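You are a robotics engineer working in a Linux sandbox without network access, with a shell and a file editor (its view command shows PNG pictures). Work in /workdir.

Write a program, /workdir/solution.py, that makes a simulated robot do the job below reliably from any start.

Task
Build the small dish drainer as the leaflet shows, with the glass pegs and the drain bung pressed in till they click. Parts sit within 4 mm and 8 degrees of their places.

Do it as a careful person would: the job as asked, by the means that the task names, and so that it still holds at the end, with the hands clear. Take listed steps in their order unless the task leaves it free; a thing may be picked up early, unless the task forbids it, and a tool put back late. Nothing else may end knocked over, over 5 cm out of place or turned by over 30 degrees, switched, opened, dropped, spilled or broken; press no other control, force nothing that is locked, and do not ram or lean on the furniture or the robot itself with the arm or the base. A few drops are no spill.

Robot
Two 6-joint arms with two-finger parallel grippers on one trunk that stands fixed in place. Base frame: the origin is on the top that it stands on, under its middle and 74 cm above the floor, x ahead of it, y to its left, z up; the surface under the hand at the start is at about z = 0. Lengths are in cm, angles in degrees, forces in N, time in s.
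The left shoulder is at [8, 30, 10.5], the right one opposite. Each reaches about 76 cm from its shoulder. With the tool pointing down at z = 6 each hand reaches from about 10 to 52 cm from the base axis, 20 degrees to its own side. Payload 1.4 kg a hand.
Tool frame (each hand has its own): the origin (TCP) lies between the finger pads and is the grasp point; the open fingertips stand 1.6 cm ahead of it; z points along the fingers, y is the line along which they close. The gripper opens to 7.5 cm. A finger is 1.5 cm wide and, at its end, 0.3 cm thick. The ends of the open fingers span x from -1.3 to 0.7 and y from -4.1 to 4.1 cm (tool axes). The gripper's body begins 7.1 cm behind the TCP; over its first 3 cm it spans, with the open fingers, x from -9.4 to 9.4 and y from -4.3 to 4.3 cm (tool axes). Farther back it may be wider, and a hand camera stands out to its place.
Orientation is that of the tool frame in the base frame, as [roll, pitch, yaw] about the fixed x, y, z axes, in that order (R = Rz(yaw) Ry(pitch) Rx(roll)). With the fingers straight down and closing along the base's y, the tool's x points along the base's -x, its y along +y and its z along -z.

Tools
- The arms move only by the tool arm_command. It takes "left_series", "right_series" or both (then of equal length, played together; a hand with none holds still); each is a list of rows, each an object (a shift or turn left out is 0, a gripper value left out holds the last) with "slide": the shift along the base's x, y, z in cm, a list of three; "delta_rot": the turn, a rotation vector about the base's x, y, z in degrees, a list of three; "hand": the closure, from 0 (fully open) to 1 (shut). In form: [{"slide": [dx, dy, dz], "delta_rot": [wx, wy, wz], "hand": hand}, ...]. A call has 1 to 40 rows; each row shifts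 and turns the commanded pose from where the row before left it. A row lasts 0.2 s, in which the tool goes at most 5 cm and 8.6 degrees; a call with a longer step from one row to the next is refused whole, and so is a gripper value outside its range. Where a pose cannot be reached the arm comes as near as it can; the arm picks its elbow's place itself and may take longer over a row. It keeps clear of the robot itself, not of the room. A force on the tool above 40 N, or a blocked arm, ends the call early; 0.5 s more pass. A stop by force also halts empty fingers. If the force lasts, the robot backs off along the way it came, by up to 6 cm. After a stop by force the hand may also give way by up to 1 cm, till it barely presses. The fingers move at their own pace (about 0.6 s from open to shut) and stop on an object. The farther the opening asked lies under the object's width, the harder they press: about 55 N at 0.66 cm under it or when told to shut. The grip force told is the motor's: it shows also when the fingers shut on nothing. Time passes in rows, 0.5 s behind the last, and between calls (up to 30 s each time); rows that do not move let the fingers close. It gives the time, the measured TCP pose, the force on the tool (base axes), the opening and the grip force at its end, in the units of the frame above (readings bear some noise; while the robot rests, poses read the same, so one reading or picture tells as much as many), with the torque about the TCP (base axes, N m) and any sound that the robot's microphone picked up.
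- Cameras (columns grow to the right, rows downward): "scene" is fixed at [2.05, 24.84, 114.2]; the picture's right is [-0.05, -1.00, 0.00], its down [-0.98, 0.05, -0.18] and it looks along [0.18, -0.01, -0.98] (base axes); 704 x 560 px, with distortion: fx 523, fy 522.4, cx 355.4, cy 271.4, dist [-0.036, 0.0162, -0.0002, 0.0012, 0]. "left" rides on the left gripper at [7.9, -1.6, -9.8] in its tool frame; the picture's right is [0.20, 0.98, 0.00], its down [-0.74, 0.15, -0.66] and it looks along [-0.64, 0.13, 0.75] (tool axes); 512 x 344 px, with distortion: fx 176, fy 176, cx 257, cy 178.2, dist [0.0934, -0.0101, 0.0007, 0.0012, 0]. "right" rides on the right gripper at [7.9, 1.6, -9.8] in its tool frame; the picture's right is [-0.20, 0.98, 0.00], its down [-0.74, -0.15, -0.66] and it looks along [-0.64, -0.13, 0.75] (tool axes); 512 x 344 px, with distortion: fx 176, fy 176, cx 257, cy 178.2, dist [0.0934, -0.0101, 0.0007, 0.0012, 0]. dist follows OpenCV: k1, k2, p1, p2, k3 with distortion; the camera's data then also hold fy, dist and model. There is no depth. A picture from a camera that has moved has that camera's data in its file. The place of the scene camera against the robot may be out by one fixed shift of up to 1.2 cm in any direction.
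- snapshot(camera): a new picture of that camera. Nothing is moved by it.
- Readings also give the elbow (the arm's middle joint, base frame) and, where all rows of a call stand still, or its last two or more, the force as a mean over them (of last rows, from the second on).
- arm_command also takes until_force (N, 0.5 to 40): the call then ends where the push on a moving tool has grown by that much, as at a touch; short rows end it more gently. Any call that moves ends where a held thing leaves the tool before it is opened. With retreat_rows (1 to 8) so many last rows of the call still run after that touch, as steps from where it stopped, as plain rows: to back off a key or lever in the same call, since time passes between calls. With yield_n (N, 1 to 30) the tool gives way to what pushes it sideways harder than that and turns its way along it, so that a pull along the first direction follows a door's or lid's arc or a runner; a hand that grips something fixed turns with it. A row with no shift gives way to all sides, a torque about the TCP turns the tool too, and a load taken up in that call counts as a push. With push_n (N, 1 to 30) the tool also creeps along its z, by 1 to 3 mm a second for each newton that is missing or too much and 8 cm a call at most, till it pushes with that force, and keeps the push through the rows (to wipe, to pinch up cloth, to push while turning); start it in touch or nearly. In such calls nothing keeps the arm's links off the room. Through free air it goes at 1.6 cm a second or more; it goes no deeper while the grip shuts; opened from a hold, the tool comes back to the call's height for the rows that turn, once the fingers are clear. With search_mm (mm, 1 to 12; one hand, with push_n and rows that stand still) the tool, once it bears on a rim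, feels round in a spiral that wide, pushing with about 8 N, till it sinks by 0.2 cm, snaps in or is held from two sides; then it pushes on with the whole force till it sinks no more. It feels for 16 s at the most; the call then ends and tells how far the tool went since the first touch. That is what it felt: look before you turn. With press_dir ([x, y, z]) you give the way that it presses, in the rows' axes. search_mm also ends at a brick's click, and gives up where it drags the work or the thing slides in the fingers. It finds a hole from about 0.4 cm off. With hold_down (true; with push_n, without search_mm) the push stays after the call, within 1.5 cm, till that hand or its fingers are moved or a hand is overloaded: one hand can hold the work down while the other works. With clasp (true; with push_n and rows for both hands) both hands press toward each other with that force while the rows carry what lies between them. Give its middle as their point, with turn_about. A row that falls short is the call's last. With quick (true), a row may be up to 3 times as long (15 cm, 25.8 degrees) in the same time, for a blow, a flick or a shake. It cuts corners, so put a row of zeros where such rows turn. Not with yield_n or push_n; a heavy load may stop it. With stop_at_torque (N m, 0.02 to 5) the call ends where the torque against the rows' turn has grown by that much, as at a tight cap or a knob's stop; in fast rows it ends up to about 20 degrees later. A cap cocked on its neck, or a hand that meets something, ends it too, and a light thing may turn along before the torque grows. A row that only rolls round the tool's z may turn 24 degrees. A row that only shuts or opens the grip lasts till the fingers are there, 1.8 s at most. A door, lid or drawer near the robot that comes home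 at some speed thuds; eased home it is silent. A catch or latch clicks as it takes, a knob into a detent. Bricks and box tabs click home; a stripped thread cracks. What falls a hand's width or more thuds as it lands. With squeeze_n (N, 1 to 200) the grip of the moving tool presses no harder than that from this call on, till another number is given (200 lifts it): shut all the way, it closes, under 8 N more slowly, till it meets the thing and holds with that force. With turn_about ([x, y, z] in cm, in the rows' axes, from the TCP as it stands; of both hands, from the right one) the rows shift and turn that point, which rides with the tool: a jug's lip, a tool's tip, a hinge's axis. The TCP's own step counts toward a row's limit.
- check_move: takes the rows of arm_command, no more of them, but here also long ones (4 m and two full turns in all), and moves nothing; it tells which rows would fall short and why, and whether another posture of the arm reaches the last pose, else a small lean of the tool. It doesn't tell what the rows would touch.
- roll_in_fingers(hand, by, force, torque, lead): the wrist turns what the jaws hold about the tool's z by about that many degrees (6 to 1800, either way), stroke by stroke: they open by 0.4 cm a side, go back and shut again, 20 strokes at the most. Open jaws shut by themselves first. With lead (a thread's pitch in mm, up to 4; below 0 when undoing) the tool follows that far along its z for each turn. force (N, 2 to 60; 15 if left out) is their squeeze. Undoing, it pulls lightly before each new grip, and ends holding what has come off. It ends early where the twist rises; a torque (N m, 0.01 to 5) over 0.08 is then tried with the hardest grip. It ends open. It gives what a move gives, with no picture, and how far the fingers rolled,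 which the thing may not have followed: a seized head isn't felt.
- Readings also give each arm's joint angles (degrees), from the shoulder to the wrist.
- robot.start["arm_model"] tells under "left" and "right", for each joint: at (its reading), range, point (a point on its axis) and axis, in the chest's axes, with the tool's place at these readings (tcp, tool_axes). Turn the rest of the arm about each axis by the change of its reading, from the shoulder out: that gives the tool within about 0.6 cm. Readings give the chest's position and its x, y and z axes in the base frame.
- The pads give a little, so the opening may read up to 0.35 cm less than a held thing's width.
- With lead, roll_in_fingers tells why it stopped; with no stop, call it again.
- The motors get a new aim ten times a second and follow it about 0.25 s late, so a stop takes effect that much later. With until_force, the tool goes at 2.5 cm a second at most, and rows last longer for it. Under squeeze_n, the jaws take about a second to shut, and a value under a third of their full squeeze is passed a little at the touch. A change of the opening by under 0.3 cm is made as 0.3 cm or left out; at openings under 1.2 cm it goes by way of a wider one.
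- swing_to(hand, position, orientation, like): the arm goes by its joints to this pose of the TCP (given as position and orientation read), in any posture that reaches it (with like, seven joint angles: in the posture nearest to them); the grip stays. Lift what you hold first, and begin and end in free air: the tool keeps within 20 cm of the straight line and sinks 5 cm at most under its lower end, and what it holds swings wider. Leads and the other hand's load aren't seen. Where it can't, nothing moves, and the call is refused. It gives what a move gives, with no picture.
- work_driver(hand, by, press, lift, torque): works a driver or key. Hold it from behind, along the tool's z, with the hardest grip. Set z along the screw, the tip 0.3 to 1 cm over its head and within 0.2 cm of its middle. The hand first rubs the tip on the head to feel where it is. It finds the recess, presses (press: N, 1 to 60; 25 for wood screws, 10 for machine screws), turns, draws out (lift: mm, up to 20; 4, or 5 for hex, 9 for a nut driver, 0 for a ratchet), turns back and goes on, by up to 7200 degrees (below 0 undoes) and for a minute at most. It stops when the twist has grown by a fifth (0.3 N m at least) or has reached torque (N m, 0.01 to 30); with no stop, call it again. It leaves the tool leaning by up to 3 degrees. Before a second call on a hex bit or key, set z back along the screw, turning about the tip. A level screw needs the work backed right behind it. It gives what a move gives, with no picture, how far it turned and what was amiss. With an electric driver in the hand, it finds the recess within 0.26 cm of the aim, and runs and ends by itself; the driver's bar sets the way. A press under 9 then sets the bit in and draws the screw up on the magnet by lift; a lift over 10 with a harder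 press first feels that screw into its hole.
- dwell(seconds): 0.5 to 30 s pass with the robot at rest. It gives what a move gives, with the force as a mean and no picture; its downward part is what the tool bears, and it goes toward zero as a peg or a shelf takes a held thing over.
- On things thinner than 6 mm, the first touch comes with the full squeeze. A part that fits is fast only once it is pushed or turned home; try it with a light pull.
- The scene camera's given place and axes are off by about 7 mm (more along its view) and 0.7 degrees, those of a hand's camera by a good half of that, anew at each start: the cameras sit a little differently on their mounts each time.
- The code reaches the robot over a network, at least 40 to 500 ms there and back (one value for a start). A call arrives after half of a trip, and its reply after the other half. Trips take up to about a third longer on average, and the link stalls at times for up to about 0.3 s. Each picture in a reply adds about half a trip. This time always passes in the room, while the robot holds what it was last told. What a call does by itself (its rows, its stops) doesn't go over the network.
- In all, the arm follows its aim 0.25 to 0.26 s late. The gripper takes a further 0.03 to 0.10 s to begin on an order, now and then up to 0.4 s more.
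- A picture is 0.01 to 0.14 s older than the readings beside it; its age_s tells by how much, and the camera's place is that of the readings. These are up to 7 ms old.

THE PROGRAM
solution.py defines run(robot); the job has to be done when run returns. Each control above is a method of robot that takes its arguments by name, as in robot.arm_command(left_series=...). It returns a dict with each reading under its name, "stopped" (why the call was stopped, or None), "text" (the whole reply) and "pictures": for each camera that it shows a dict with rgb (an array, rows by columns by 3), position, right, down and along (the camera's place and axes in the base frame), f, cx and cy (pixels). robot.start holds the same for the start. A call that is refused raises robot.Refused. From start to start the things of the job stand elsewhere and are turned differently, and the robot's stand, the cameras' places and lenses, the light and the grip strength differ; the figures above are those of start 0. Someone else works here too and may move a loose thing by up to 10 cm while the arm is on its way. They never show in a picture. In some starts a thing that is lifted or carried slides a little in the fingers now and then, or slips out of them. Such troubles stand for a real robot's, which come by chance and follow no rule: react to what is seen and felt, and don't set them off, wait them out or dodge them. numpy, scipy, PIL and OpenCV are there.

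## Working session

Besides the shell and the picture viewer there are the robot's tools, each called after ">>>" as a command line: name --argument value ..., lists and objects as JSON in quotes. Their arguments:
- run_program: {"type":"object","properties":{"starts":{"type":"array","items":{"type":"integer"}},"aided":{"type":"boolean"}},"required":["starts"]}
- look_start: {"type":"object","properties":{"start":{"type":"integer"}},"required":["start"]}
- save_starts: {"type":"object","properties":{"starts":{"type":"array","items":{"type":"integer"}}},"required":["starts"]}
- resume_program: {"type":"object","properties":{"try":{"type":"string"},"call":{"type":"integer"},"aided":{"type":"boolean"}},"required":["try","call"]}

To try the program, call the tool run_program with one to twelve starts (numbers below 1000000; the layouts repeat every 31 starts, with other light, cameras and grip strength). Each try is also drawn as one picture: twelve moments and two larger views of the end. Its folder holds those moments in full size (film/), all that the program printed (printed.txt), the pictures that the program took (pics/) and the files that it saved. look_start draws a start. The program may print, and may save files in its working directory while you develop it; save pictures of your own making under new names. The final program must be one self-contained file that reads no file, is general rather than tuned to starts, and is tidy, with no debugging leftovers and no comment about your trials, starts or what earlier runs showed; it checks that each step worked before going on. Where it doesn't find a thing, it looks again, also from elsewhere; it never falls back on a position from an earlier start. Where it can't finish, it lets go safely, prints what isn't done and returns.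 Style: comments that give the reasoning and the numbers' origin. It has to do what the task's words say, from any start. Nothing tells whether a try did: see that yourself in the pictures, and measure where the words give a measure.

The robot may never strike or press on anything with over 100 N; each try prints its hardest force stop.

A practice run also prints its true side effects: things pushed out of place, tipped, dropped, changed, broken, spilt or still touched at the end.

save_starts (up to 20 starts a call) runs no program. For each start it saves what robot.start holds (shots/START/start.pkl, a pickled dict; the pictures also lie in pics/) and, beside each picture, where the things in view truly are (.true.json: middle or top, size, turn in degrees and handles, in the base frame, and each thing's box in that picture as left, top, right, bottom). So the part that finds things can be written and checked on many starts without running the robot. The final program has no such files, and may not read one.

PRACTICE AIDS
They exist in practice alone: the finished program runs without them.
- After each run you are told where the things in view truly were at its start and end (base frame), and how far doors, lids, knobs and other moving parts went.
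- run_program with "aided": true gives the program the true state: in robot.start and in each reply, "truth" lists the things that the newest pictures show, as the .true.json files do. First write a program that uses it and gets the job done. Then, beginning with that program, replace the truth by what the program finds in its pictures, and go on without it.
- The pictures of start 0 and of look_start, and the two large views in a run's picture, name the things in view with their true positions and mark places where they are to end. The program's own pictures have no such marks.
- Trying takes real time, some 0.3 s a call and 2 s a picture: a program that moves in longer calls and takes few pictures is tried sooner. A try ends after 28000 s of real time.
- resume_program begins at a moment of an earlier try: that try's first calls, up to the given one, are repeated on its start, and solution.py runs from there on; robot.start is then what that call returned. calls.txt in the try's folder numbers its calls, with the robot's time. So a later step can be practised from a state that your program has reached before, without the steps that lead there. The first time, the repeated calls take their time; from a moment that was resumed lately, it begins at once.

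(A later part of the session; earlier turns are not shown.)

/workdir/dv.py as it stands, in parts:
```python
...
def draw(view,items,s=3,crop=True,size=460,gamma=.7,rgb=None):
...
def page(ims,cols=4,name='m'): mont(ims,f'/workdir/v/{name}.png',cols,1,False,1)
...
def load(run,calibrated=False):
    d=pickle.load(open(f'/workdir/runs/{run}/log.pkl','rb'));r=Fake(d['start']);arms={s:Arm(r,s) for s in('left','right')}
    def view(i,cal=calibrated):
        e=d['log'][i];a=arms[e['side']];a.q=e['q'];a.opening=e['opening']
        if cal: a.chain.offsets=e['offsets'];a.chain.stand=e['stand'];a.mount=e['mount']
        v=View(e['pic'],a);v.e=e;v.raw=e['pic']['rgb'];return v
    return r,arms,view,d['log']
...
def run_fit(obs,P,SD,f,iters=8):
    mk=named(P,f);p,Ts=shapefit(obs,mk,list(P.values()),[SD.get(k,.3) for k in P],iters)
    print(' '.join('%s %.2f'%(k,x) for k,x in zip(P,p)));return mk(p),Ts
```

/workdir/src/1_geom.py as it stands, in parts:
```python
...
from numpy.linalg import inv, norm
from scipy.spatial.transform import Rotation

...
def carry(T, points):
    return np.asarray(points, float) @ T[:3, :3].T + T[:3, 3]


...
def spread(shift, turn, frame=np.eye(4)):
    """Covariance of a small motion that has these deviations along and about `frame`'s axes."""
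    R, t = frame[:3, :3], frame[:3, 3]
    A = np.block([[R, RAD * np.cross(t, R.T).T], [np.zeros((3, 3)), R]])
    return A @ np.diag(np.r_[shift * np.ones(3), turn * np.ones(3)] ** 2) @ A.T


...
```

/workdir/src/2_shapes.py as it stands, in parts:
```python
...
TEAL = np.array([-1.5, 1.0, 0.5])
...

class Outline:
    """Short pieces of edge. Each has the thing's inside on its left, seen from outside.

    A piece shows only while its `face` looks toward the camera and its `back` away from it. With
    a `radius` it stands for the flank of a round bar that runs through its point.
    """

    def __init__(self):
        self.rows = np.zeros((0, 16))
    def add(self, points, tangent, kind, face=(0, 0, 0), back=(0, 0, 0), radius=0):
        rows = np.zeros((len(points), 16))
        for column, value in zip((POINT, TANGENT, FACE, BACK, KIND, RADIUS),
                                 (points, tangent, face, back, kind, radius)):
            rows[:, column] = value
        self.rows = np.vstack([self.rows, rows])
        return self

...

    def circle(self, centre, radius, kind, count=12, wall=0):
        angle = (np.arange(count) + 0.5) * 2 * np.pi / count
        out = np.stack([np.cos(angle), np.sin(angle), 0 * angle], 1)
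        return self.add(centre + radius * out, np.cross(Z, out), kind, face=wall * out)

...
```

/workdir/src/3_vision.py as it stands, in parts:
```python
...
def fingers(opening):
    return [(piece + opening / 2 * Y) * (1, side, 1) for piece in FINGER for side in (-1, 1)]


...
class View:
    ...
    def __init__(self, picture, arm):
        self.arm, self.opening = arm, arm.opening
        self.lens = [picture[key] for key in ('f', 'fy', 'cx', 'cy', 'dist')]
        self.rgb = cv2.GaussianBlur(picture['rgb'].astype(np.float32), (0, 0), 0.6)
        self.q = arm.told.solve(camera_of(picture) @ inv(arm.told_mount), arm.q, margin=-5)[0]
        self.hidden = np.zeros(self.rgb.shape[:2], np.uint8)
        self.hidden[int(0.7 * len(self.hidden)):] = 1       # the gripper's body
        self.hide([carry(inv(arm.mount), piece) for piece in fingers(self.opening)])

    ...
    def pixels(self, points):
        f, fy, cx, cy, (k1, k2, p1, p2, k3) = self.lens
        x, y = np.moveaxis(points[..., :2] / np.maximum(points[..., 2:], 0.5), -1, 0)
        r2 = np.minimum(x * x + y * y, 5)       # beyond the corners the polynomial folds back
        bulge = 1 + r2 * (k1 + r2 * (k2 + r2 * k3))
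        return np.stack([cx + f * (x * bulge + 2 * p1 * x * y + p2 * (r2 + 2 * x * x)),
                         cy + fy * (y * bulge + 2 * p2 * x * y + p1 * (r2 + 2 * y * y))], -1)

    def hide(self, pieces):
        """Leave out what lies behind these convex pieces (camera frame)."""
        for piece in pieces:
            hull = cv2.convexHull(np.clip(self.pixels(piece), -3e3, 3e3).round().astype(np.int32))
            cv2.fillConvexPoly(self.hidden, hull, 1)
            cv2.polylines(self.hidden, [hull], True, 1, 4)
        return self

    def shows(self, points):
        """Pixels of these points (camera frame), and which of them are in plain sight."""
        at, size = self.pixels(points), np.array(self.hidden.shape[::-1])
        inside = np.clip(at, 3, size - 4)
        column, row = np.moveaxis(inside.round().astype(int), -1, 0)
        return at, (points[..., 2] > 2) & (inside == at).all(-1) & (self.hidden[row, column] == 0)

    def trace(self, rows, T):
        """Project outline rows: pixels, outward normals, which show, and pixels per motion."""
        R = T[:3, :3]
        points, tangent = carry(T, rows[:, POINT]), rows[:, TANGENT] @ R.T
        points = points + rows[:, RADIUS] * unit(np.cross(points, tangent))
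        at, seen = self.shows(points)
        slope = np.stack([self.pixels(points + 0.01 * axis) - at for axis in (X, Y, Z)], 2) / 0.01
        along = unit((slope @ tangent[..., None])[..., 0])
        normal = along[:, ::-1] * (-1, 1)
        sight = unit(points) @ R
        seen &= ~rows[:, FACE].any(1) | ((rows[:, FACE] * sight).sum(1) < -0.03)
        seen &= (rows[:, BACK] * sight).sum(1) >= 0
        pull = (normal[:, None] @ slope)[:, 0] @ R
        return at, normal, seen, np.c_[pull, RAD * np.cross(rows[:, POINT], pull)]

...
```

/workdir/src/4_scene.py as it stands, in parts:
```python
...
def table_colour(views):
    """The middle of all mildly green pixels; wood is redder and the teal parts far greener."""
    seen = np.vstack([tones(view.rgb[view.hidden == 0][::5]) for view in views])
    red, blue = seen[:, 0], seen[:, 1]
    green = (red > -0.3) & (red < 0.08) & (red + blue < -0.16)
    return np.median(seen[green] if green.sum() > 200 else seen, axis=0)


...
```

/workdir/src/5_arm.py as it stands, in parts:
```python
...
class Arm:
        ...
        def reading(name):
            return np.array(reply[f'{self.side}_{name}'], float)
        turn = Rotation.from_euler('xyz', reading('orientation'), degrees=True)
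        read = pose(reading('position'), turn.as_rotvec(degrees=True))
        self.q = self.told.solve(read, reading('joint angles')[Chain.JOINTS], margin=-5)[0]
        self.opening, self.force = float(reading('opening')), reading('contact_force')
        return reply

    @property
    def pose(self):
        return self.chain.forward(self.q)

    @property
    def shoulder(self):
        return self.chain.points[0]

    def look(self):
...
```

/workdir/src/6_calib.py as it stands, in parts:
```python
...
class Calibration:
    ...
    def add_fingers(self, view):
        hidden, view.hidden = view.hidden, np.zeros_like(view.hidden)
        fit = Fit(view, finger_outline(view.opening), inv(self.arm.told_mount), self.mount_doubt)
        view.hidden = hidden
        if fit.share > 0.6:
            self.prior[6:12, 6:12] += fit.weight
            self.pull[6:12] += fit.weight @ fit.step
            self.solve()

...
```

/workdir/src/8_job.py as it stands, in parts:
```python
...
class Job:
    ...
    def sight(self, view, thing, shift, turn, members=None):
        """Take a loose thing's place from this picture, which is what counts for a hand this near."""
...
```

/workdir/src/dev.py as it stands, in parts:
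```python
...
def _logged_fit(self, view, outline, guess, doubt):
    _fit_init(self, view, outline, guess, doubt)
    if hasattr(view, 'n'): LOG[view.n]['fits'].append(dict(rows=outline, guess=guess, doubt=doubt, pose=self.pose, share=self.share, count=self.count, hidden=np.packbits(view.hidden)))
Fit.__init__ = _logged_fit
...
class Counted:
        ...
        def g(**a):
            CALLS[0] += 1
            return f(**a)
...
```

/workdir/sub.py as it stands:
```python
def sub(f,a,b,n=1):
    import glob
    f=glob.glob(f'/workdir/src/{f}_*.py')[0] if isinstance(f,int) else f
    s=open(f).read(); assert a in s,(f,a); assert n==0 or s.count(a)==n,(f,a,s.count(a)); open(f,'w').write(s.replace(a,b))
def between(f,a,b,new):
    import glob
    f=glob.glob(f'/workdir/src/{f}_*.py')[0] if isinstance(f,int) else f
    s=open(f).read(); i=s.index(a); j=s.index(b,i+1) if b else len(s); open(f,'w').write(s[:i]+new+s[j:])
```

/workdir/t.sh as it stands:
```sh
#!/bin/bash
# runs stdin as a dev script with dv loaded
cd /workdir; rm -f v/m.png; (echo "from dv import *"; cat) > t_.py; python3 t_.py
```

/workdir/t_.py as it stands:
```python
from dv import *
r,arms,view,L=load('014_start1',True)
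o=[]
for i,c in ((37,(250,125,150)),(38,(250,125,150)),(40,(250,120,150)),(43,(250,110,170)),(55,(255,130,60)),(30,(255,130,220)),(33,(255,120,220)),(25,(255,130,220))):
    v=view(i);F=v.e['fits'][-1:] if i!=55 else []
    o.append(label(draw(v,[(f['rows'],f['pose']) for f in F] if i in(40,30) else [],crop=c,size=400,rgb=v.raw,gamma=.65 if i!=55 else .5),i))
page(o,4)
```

View /workdir/v/m.png

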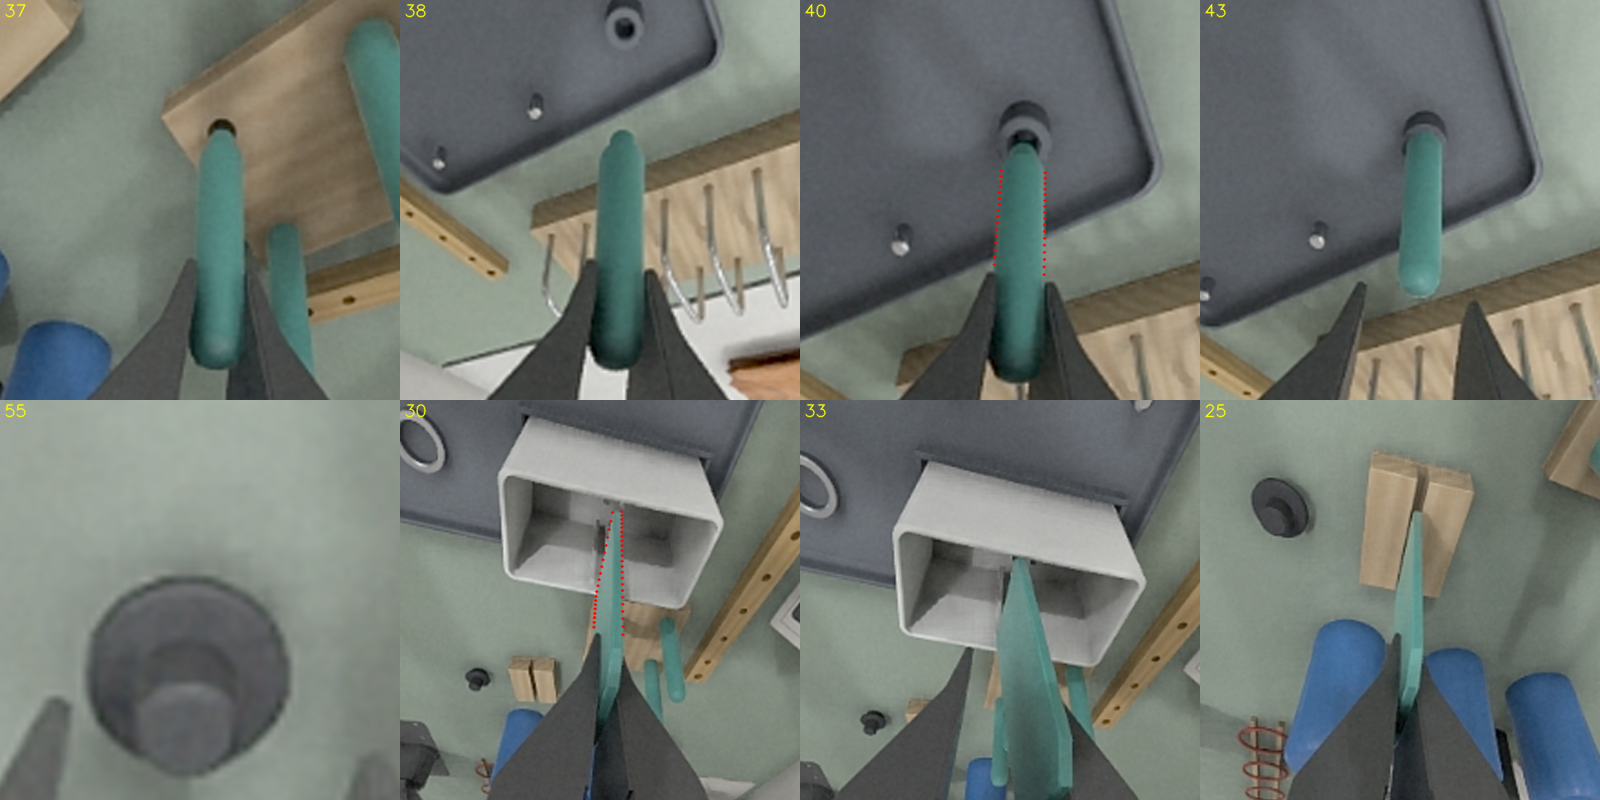

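```bash
cd /workdir && python3 - <<'E'
from sub import *
sub(1,"from scipy.spatial.transform","from scipy.spatial import ConvexHull\nfrom scipy.spatial.transform")
between(3,"        self.hidden = np.zeros(self.rgb","    @property","""        self.rgb = self.rgb[:int(0.72 * len(self.rgb))]     # below that lies the gripper's body
        self.blinds = [ConvexHull(carry(inv(arm.mount), piece)).equations
                       for piece in fingers(self.opening)]

""")
between(3,"    def hide(self","    def trace",'''    def shows(self, points):
        """Pixels of these points (camera frame), and which of them are in plain sight."""
        at, size = self.pixels(points), np.array(self.rgb.shape[1::-1])
        seen = (points[..., 2] > 2) & ((at >= 3) & (at <= size - 4)).all(-1)
        for planes in self.blinds:
            # Where each sight line enters and leaves a finger, taken 1.2 mm (2 px) too stout.
            slope = points[seen] @ planes[:, :3].T + 1e-9
            meets = (0.12 - planes[:, 3]) / slope
            enters, leaves = np.where(slope < 0, meets, 0).max(1), np.where(slope > 0, meets, 1).min(1)
            seen[seen] = enters > leaves
        return at, seen

''')
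sub(4,"view.rgb[view.hidden == 0][::5]","view.rgb.reshape(-1, 3)[::5]")
sub(6,"hidden, view.hidden = view.hidden, np.zeros_like(view.hidden)","blinds, view.blinds = view.blinds, []")
sub(6,"view.hidden = hidden","view.blinds = blinds")
sub('src/dev.py',", hidden=np.packbits(view.hidden)","")
sub(2,"    def circle(self",'''    def dome(self, centre, radius, kind, way, count=12):
        """The round end of an upright bar; `way` is 1 at its top and -1 at its foot."""
        out = spokes(count)
        return self.add(np.tile(centre, (count, 1)), np.cross(Z, out), kind, face=-way * out, radius=radius)

    def circle(self''')
sub(2,'''        angle = (np.arange(count) + 0.5) * 2 * np.pi / count
        out = np.stack([np.cos(angle), np.sin(angle), 0 * angle], 1)
''','''        out = spokes(count)
''')
sub(2,"class Outline:",'''def spokes(count):
    angle = (np.arange(count) + 0.5) * 2 * np.pi / count
    return np.stack([np.cos(angle), np.sin(angle), 0 * angle], 1)


class Outline:''')
E
./t.sh <<'E'
r,arms,view,L=load('014_start1',True)
P=dict(r0=.78,r1=.70,zd=9.9,rd=.68,zs=1.35,rs=.78,rb=.48,zt=.0,rt=.4)
def f(g):
    e=Outline()
    for z in np.arange(1.6,9.6,.4):
        rr=g.r0+(g.r1-g.r0)*(z-1.6)/8
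        for s in(-1,1):e.add([z*Z],s*Z,TEAL,radius=rr)
    e.dome(g.zd*Z,g.rd,TEAL,1,20);f.n=len(e.rows)
    e.circle(g.zs*Z,g.rs,TEAL,20,1);e.circle(g.zt*Z,g.rt,TEAL,14,1)
    for z in (.3,.5):
        for s in(-1,1):e.add([z*Z],s*Z,TEAL,radius=g.rb)
    return e.rows
obs=[]
for i in (37,38,39,40,47,48,49,50):
    v=view(i);obs.append((v,v.e['fits'][-2]['pose'],spread(.06,(.3,.3,.01)),None))
for i in (43,53):
    v=view(i);obs.append((v,v.e['fits'][-1]['guess'],spread(.04,(.2,.2,.01)),lambda r:np.arange(len(r))<f.n+20))
rows,Ts=run_fit(obs,P,{},f)
o=[draw(o[0],[(rows,T)],rgb=o[0].raw,size=400) for o,T in list(zip(obs,Ts))[1::2]]
page(o,5)
E
```

```text
p [0.795 0.704 9.848 0.684 1.28  0.75  0.582 0.015 0.468] 
sd [0.007 0.011 0.048 0.028 0.074 0.021 0.015 0.093 0.033]
share [0.96 0.96 0.96 0.94 1.   0.96 0.94 0.92 1.   1.  ]
r0 0.80 r1 0.70 zd 9.85 rd 0.68 zs 1.28 rs 0.75 rb 0.58 zt 0.01 rt 0.47
```

View /workdir/v/m.png

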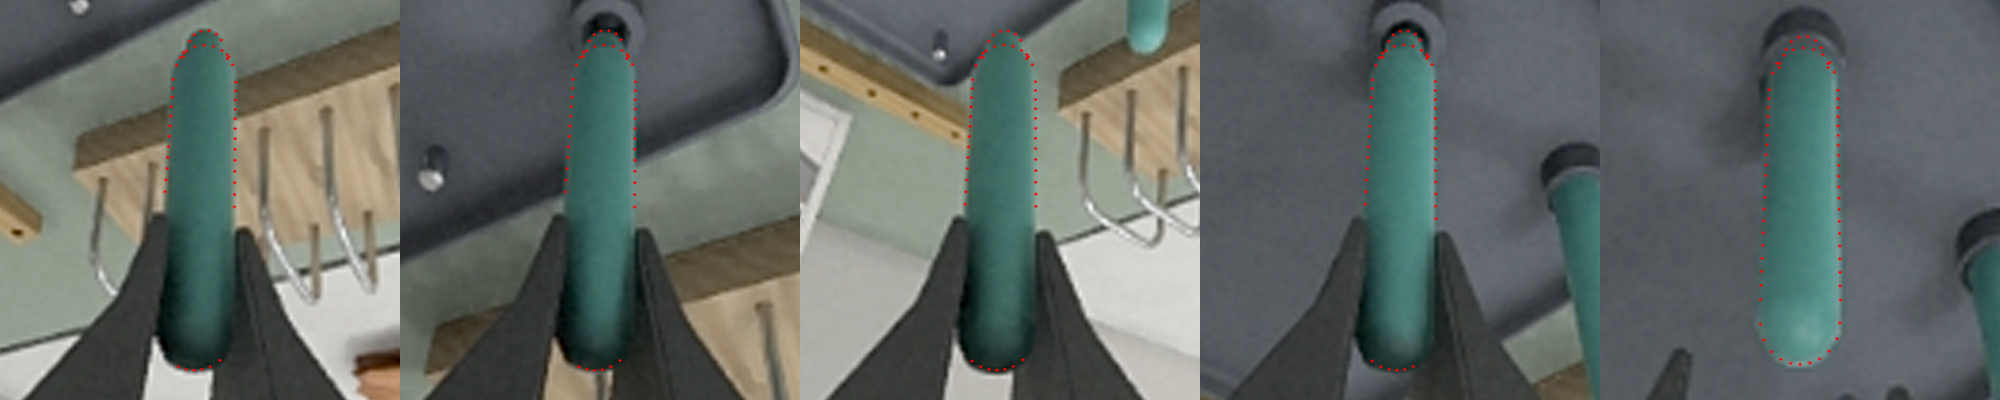

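```bash
cd /workdir && ls && wc -l src/*.py ex3.py && cat build.sh
```

```text
T1.pkl
T2.pkl
T3.pkl
__pycache__
arm1.py
base0.py
base1.py
base2.py
build.sh
cal009.pkl
cal1.py
ctl1.py
devlib.py
dv.py
ex1.py
ex2.py
ex3.py
ex4.py
fing.pkl
fing0.py
fing1.py
geo0.py
gridv.py
kin.py
mont.py
pics
runs
sayv.sh
shots
show.py
solution.py
src
start0
sub.py
t.sh
t_.py
tdet.py
tplan.py
ttray.py
v
vis0.py
zoom.py
  110 src/1_geom.py
  234 src/2_shapes.py
  179 src/3_vision.py
  171 src/4_scene.py
   93 src/5_arm.py
   70 src/6_calib.py
   90 src/7_plan.py
  184 src/8_job.py
   42 src/dev.py
   41 ex3.py
 1214 total
#!/bin/bash
# build.sh [extra dev files...]: concatenates the sources into solution.py
cd /workdir; cat src/[1-9]_*.py "$@" > solution.py; python3 -m py_compile solution.py && wc -l solution.py
```

```bash
cd /workdir && cat src/1_geom.py src/2_shapes.py
```

```text
import itertools

import cv2
import numpy as np
from numpy.linalg import inv, norm
from scipy.spatial import ConvexHull
from scipy.spatial.transform import Rotation

# ---------------------------------------------------------------------------------------------
# Poses: 4x4 matrices in cm. Small motions are six numbers: a shift and a turn in degrees.
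# ---------------------------------------------------------------------------------------------

X, Y, Z = np.eye(3)
RAD = np.pi / 180


def unit(v):
    return v / np.maximum(norm(v, axis=-1, keepdims=True), 1e-9)


def pose(shift=(0, 0, 0), turn=(0, 0, 0)):
    T = np.eye(4)
    T[:3, :3] = cv2.Rodrigues(RAD * np.array(turn, float))[0]
    T[:3, 3] = shift
    return T


def flat(x, y, yaw=0, z=0):
    return pose((x, y, z), yaw * Z)


def turn_of(R):
    return Rotation.from_matrix(R[:3, :3]).as_rotvec(degrees=True)


def yaw_of(T):
    return np.arctan2(T[1, 0], T[0, 0]) / RAD


def motion(T):
    return np.r_[T[:3, 3], turn_of(T)]


def carry(T, points):
    return np.asarray(points, float) @ T[:3, :3].T + T[:3, 3]


def shifted(T, shift):
    return pose(shift) @ T


def spread(shift, turn, frame=np.eye(4)):
    """Covariance of a small motion that has these deviations along and about `frame`'s axes."""
    R, t = frame[:3, :3], frame[:3, 3]
    A = np.block([[R, RAD * np.cross(t, R.T).T], [np.zeros((3, 3)), R]])
    return A @ np.diag(np.r_[shift * np.ones(3), turn * np.ones(3)] ** 2) @ A.T


def facing(yaw, lean=(0, 0, 0)):
    """Fingers down, the hand camera looking toward `yaw`; then turned by `lean` (base axes)."""
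    return pose(turn=lean) @ pose(turn=yaw * Z) @ pose(turn=180 * Y)


class Chain:
    """Kinematics from the arm's own description; `offsets` and `stand` correct it."""
    JOINTS = [0, 1, 3, 4, 5, 6]     # the third of the seven readings belongs to no joint
    MARGIN = 3                      # degrees kept from the stops, for corrections

    def __init__(self, model, chest):
        self.home, limits, points, axes = (np.array(model[key], float)[self.JOINTS]
                                           for key in ('at', 'range', 'point', 'axis'))
        self.low, self.high = limits.T
        self.points, self.axes = points + chest, unit(axes)
        self.tool = pose(np.add(model['tcp'], chest), turn_of(np.transpose(model['tool_axes'])))
        self.offsets, self.stand = np.zeros(6), np.eye(4)

    def links(self, q):
        """The tool's pose, and a point and the direction of each joint's axis."""
        T, points, axes = self.stand, [], []
        for point, axis, angle in zip(self.points, self.axes, q + self.offsets - self.home):
            points.append(carry(T, point))
            axes.append(T[:3, :3] @ axis)
            step = pose(turn=angle * axis)
            step[:3, 3] = point - carry(step, point)
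            T = T @ step
        return T @ self.tool, np.array(points), np.array(axes)

    def forward(self, q):
        return self.links(q)[0]

    def solve(self, goal, q=None, pivot=(0, 0, 0), margin=MARGIN):
        """Joints for `goal`, and how far they miss it. At a stop the tool leans about `pivot`."""
        if q is None:
            x, y, _ = goal[:3, 3] - self.points[0]
            q = np.r_[self.axes[0, 2] * np.arctan2(y, x) / RAD, self.home[1:]]
        low, high, aim = self.low + margin, self.high - margin, carry(goal, pivot)
        weight = 0.03               # cm that one degree is worth: the place comes first
        for _ in range(40):
            T, points, axes = self.links(q)
            at = carry(T, pivot)
            off = np.r_[aim - at, turn_of(goal[:3, :3] @ T[:3, :3].T)]
            J = np.vstack([RAD * np.cross(axes, at - points).T, weight * axes.T])
            error = off * np.repeat([1, weight], 3)
            for _ in range(2):
                step = np.linalg.solve(J.T @ J + 2e-5 * np.eye(6), J.T @ error)
                J = J * ~((q <= low) & (step < 0) | (q >= high) & (step > 0))
            if abs(step).max() < 0.005:
                break
            q = np.clip(q + step * min(1, 25 / abs(step).max()), low, high)
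        return q, norm(off[:3]) + norm(off[3:]) / 5


# ---------------------------------------------------------------------------------------------
# Shapes. Sizes were measured from hand-camera pictures of the kit. Every frame has its origin
# in the middle of the thing's underside and z up.
# ---------------------------------------------------------------------------------------------

# Colour weights whose sum over (inside - outside) is positive across an edge of that kind.
ANY = np.zeros(3)
LIGHT = np.ones(3) / 3
DARK = -LIGHT
WOOD = np.array([0.8, 0.0, -0.8])
TEAL = np.array([-1.5, 1.0, 0.5])
GREY = np.array([0.9, -3.0, 2.1])

POINT, TANGENT, FACE, BACK, KIND, RADIUS = (slice(k, k + 3) for k in range(0, 18, 3))


def spokes(count):
    angle = (np.arange(count) + 0.5) * 2 * np.pi / count
    return np.stack([np.cos(angle), np.sin(angle), 0 * angle], 1)


class Outline:
    """Short pieces of edge. Each has the thing's inside on its left, seen from outside.

    A piece shows only while its `face` looks toward the camera and its `back` away from it. With
    a `radius` it stands for the flank of a round bar that runs through its point.
    """

    def __init__(self):
        self.rows = np.zeros((0, 16))

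    def add(self, points, tangent, kind, face=(0, 0, 0), back=(0, 0, 0), radius=0):
        rows = np.zeros((len(points), 16))
        for column, value in zip((POINT, TANGENT, FACE, BACK, KIND, RADIUS),
                                 (points, tangent, face, back, kind, radius)):
            rows[:, column] = value
        self.rows = np.vstack([self.rows, rows])
        return self

    def line(self, a, b, kind, gap=0.5, **more):
        a, b = np.array(a, float), np.array(b, float)
        count = int(norm(b - a) / gap + 0.5) or 1
        along = (np.arange(count)[:, None] + 0.5) / count
        return self.add(a + along * (b - a), unit(b - a), kind, **more)

    def bar(self, a, b, radius, kind, gap=0.5):
        return self.line(a, b, kind, gap, radius=radius).line(b, a, kind, gap, radius=radius)

    def dome(self, centre, radius, kind, way, count=12):
        """The round end of an upright bar; `way` is 1 at its top and -1 at its foot."""
        out = spokes(count)
        return self.add(np.tile(centre, (count, 1)), np.cross(Z, out), kind, face=-way * out, radius=radius)

    def circle(self, centre, radius, kind, count=12, wall=0):
        out = spokes(count)
        return self.add(centre + radius * out, np.cross(Z, out), kind, face=wall * out)

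    def rectangle(self, centre, half, kind, wall=0, corner=0.1, gap=0.5, radius=0):
        """Level sides; `wall` 1 keeps those near the camera, -1 the far ones."""
        corners = np.array([[-1, -1, 0], [1, -1, 0], [1, 1, 0], [-1, 1, 0]]) * (*half, 0) + centre
        for a, b in zip(corners, np.roll(corners, -1, 0)):
            t = unit(b - a)
            self.line(a + corner * t, b - corner * t, kind, gap,
                      face=wall * np.cross(t, Z), radius=radius)
        return self

    def block(self, size, gap=0.7):
        """A wooden block: its foot and its lit top's edge in front, its top's edge behind."""
        *half, height = size
        self.rectangle(0 * Z, half, WOOD, 1, gap=gap)
        self.rectangle(height * Z, half, LIGHT, 1, gap=gap)
        return self.rectangle(height * Z, half, WOOD, -1, gap=gap)


def carry_rows(T, rows):
    rows = rows.copy()
    for column in (POINT, TANGENT, FACE, BACK):
        rows[:, column] = rows[:, column] @ T[:3, :3].T
    rows[:, POINT] += T[:3, 3]
    return rows


# Half length, half width and height.
TRAY = (20, 12, 2.3)
RAIL = (13.7, 1.1, 1.8)
HOOP = (4.8, 0.3, 9.4)
CUP = (2.8, 5.5, 8.5)
DIVIDER = (2.45, 0.2, 10.5)
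PEG = (0.8, 0.8, 10.6)
BUNG = (1.4, 1.4, 2.5)
HOOP_STAND = (11.7, 5.8, 3.0)
DIVIDER_STAND = (3.03, 2.52, 2.04)
PEG_STAND = (4.5, 4.5, 1.5)

FLOOR = 0.8                                     # the tray's floor
PINS = [(x, y, 2.1) for x in (-17.1, 8.1) for y in (0, 9)]
SOCKETS = [(x, -7.5, 2.08) for x in (-15.5, -8, -0.5, 7)]
RING = (15, -7.5, 1.48)
FRAME = (15, 4.5, 1.88)
HOLES = 3.4 * np.arange(-3, 4)                  # along a rail, and along the hoops' stand
LEG, BAR, WIRE = 4.5, 9.1, 0.26                 # a hoop: half its span, its bar's height, its radius


def tray_outline():
    edges = Outline()
    edges.rectangle(1.68 * Z, (19.75, 11.75), GREY, -1, corner=1.5, gap=0.8, radius=0.25)
    edges.rectangle(0.8 * Z, (20, 11.95), GREY, 1, corner=1.5, gap=0.8)
    for pin in PINS:
        edges.circle(pin, 0.38, LIGHT, 10)
    for socket in SOCKETS:
        edges.circle(socket - 0.06 * Z, 0.52, DARK, 12).circle(socket, 1.0, LIGHT, 18)
    edges.circle(RING, 1.48, LIGHT, 22).circle(RING - 0.06 * Z, 1.05, DARK, 16)
    edges.rectangle(FRAME, (3.18, 5.86), LIGHT, 1, gap=0.6)
    return edges.rectangle(FRAME, (2.91, 5.59), DARK, -1, gap=0.6)


def rail_outline():
    edges = Outline().block(np.add(RAIL, (0.03, 0.03, 0)), 0.5)
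    for x in HOLES:
        edges.circle((x, 0, RAIL[2] - 0.07), 0.3, DARK)
    for x in (-12.6, 12.6):
        edges.circle((x, 0, RAIL[2] - 0.07), 0.41, DARK)
    return edges


def hoop_outline():
    """Two legs, shoulders of 1.5 cm radius and a level bar."""
    edges, angle = Outline(), np.linspace(0, np.pi / 2, 5)
    half = np.c_[np.r_[LEG, LEG - 1.5 + 1.5 * np.cos(angle)], np.zeros(6),
                 np.r_[0, BAR - 1.5 + 1.5 * np.sin(angle)]]
    path = np.vstack([half, half[::-1] * (-1, 1, 1)])
    for a, b in zip(path, path[1:]):
        edges.bar(a, b, WIRE, ANY)
    return edges


def cup_outline():
    """The rim inside and out, the foot, and the four rounded corners."""
    edges, top = Outline(), CUP[2] * Z
    edges.rectangle(top, (2.82, 5.56), LIGHT, -1, corner=0.8, gap=0.4)
    edges.rectangle(top, (2.54, 5.23), DARK, corner=0.7, gap=0.4)
    edges.rectangle(0.1 * Z, (2.75, 5.45), LIGHT, 1, corner=0.8, gap=0.3)
    for x, y in itertools.product((-1, 1), repeat=2):
        ends = np.array([(2.22 * x, 4.86 * y, 0.6), (2.22 * x, 4.86 * y, 8)])
        edges.line(*ends[::x * y], LIGHT, face=x * X, back=y * Y, radius=0.63)
        edges.line(*ends[::-x * y], LIGHT, face=y * Y, back=x * X, radius=0.63)
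    return edges


def divider_outline():
    """A plate with bevelled upper corners. An edge is on its silhouette where one of the edge's
    two faces shows and the other does not."""
    edges, rim = Outline(), np.array([(2.42, 0, 0), (2.42, 0, 9.5), (1.82, 0, 10.47)])
    rim = np.vstack([rim, rim[::-1] * (-1, 1, 1)])
    for side, (start, end) in itertools.product((-1, 1), zip(rim, np.roll(rim, -1, 0))):
        narrow = np.cross(Y, unit(end - start))
        ends = np.array([start, end]) + side * DIVIDER[1] * Y
        edges.line(*ends[::-side], TEAL, 0.4, face=side * Y, back=narrow)
        edges.line(*ends[::side], TEAL, 0.4, face=narrow, back=side * Y)
    return edges


def peg_outline():
    edges = Outline()
    for z in np.arange(1.5, 9.5):
        edges.bar(z * Z, (z + 1) * Z, 0.79 - 0.009 * z, TEAL, 0.35)
    return edges


def bung_outline():
    return Outline().circle(1.25 * Z, 1.4, DARK, 32).circle(2.5 * Z, 0.7, ANY, 16)


def box(size, x=0, y=0, z=0):
    """Middle and half widths of a box that stands at this place."""
    a, b, height = size
    return np.array([(x, y, z + height / 2), (a, b, height / 2)])


def sheet(a, b, z, gap=1.0):
    """Points over a level rectangle with these half widths."""
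    xs, ys = (np.linspace(-h, h, 1 + int(2 * h / gap + 0.9)) for h in (a, b))
    return np.array([(x, y, z) for x in xs for y in ys])


def border(a, b, z, gap=1.0):
    points = sheet(a, b, z, gap)
    return points[(abs(points[:, :2]) > (a - 0.01, b - 0.01)).any(1)]


class Kind:
    """What a thing is like: its edges, its bulk, and patches (points, colour, weight) by which it
    is first found. It looks the same after a turn by `repeat` degrees."""

    def __init__(self, name, outline, boxes, patches=(), repeat=180):
        self.name, self.outline, self.boxes = name, outline, boxes
        self.patches, self.repeat = patches, repeat
        self.top = max((middle + half)[2] for middle, half in boxes)


PEG_SEATS = [flat(x, y, z=0.3) for x in (-2.8, 2.8) for y in (-2.8, 2.8)]

tray_kind = Kind('base', tray_outline(), [box((20, 12, FLOOR))]
                 + [box((20, 0.25, 1.95), y=y) for y in (-11.75, 11.75)]
                 + [box((0.25, 12, 1.95), x=x) for x in (-19.75, 19.75)],
                 [(border(19, 11, 1.5), 'tray', 1), (sheet(16, 8, 1.5, 3), 'tray', 0.5),
                  (border(21.5, 13.5, 1.5), 'tray', -1)])
rail_kind = Kind('rail', rail_outline(), [box(RAIL)],
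                 [(sheet(13, 0.5, 1.5), 'rail', 0.6), (border(14.5, 2.5, 1.5), 'rail', -0.6),
                  (np.outer((-13.2, 13.2), X) + 1.5 * Z, 'rail', 0.3),
                  (np.outer((-14.7, 14.7), X) + 1.5 * Z, 'rail', -0.3)])
hoop_kind = Kind('hoop', hoop_outline(), [box((0.3, 0.3, 9.1), x) for x in (-LEG, LEG)]
                 + [box((4.5, 0.3, 0.8), z=8.6)])
cup_kind = Kind('cup', cup_outline(), [box((2.8, 5.5, 0.25))]
                + [box((0.13, 5.5, 8.5), x) for x in (-2.67, 2.67)]
                + [box((2.8, 0.13, 8.5), y=y) for y in (-5.37, 5.37)],
                [(sheet(2.4, 5.1, 8), 'white', 0.5), (sheet(2.4, 5.1, 0.5), 'white', 0.5),
                 (border(4, 6.7, 0), 'table', 0.4), (border(4, 6.7, 8), 'white', -0.5)])
divider_kind = Kind('divider', divider_outline(), [box(DIVIDER)],
                    [(np.vstack([sheet(2, 0, z) for z in (3.5, 6.5, 9.5)]), 'teal', 1)])
peg_kind = Kind('peg', peg_outline(), [box(PEG)], [(np.outer((3, 6, 9), Z), 'teal', 0.3)], repeat=1)
bung_kind = Kind('bung', bung_outline(), [box((1.4, 1.4, 1.25)), box((0.7, 0.7, 2.5))],
                 [(sheet(0.7, 0.7, 1.2, 0.5), 'black', 1), (border(2.3, 2.3, 1.2), 'black', -1.5),
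                  (border(2.3, 2.3, 0), 'table', 0.3)], repeat=1)
hoop_stand_kind = Kind('hoop stand', Outline().block(HOOP_STAND), [box(HOOP_STAND)],
                       [(border(11.1, 5.3, 3), 'wood', 1), (sheet(9, 3, 3, 2), 'wood', 0.3),
                        (border(13, 7.1, 3), 'wood', -0.8)])
divider_stand_kind = Kind('divider stand', Outline().block(DIVIDER_STAND, 0.4), [box(DIVIDER_STAND)],
                          [(border(2.5, 1.8, 2), 'wood', 0.6), (border(4.3, 3.6, 2), 'wood', -0.5)])
peg_stand_kind = Kind('peg stand', Outline().block(PEG_STAND, 0.5), [box(PEG_STAND)],
                      [(border(4, 4, 1.5), 'wood', 1), (sheet(2, 2, 1.5), 'wood', 0.6),
                       (border(5.7, 5.7, 1.5), 'wood', -1)], repeat=90)
```

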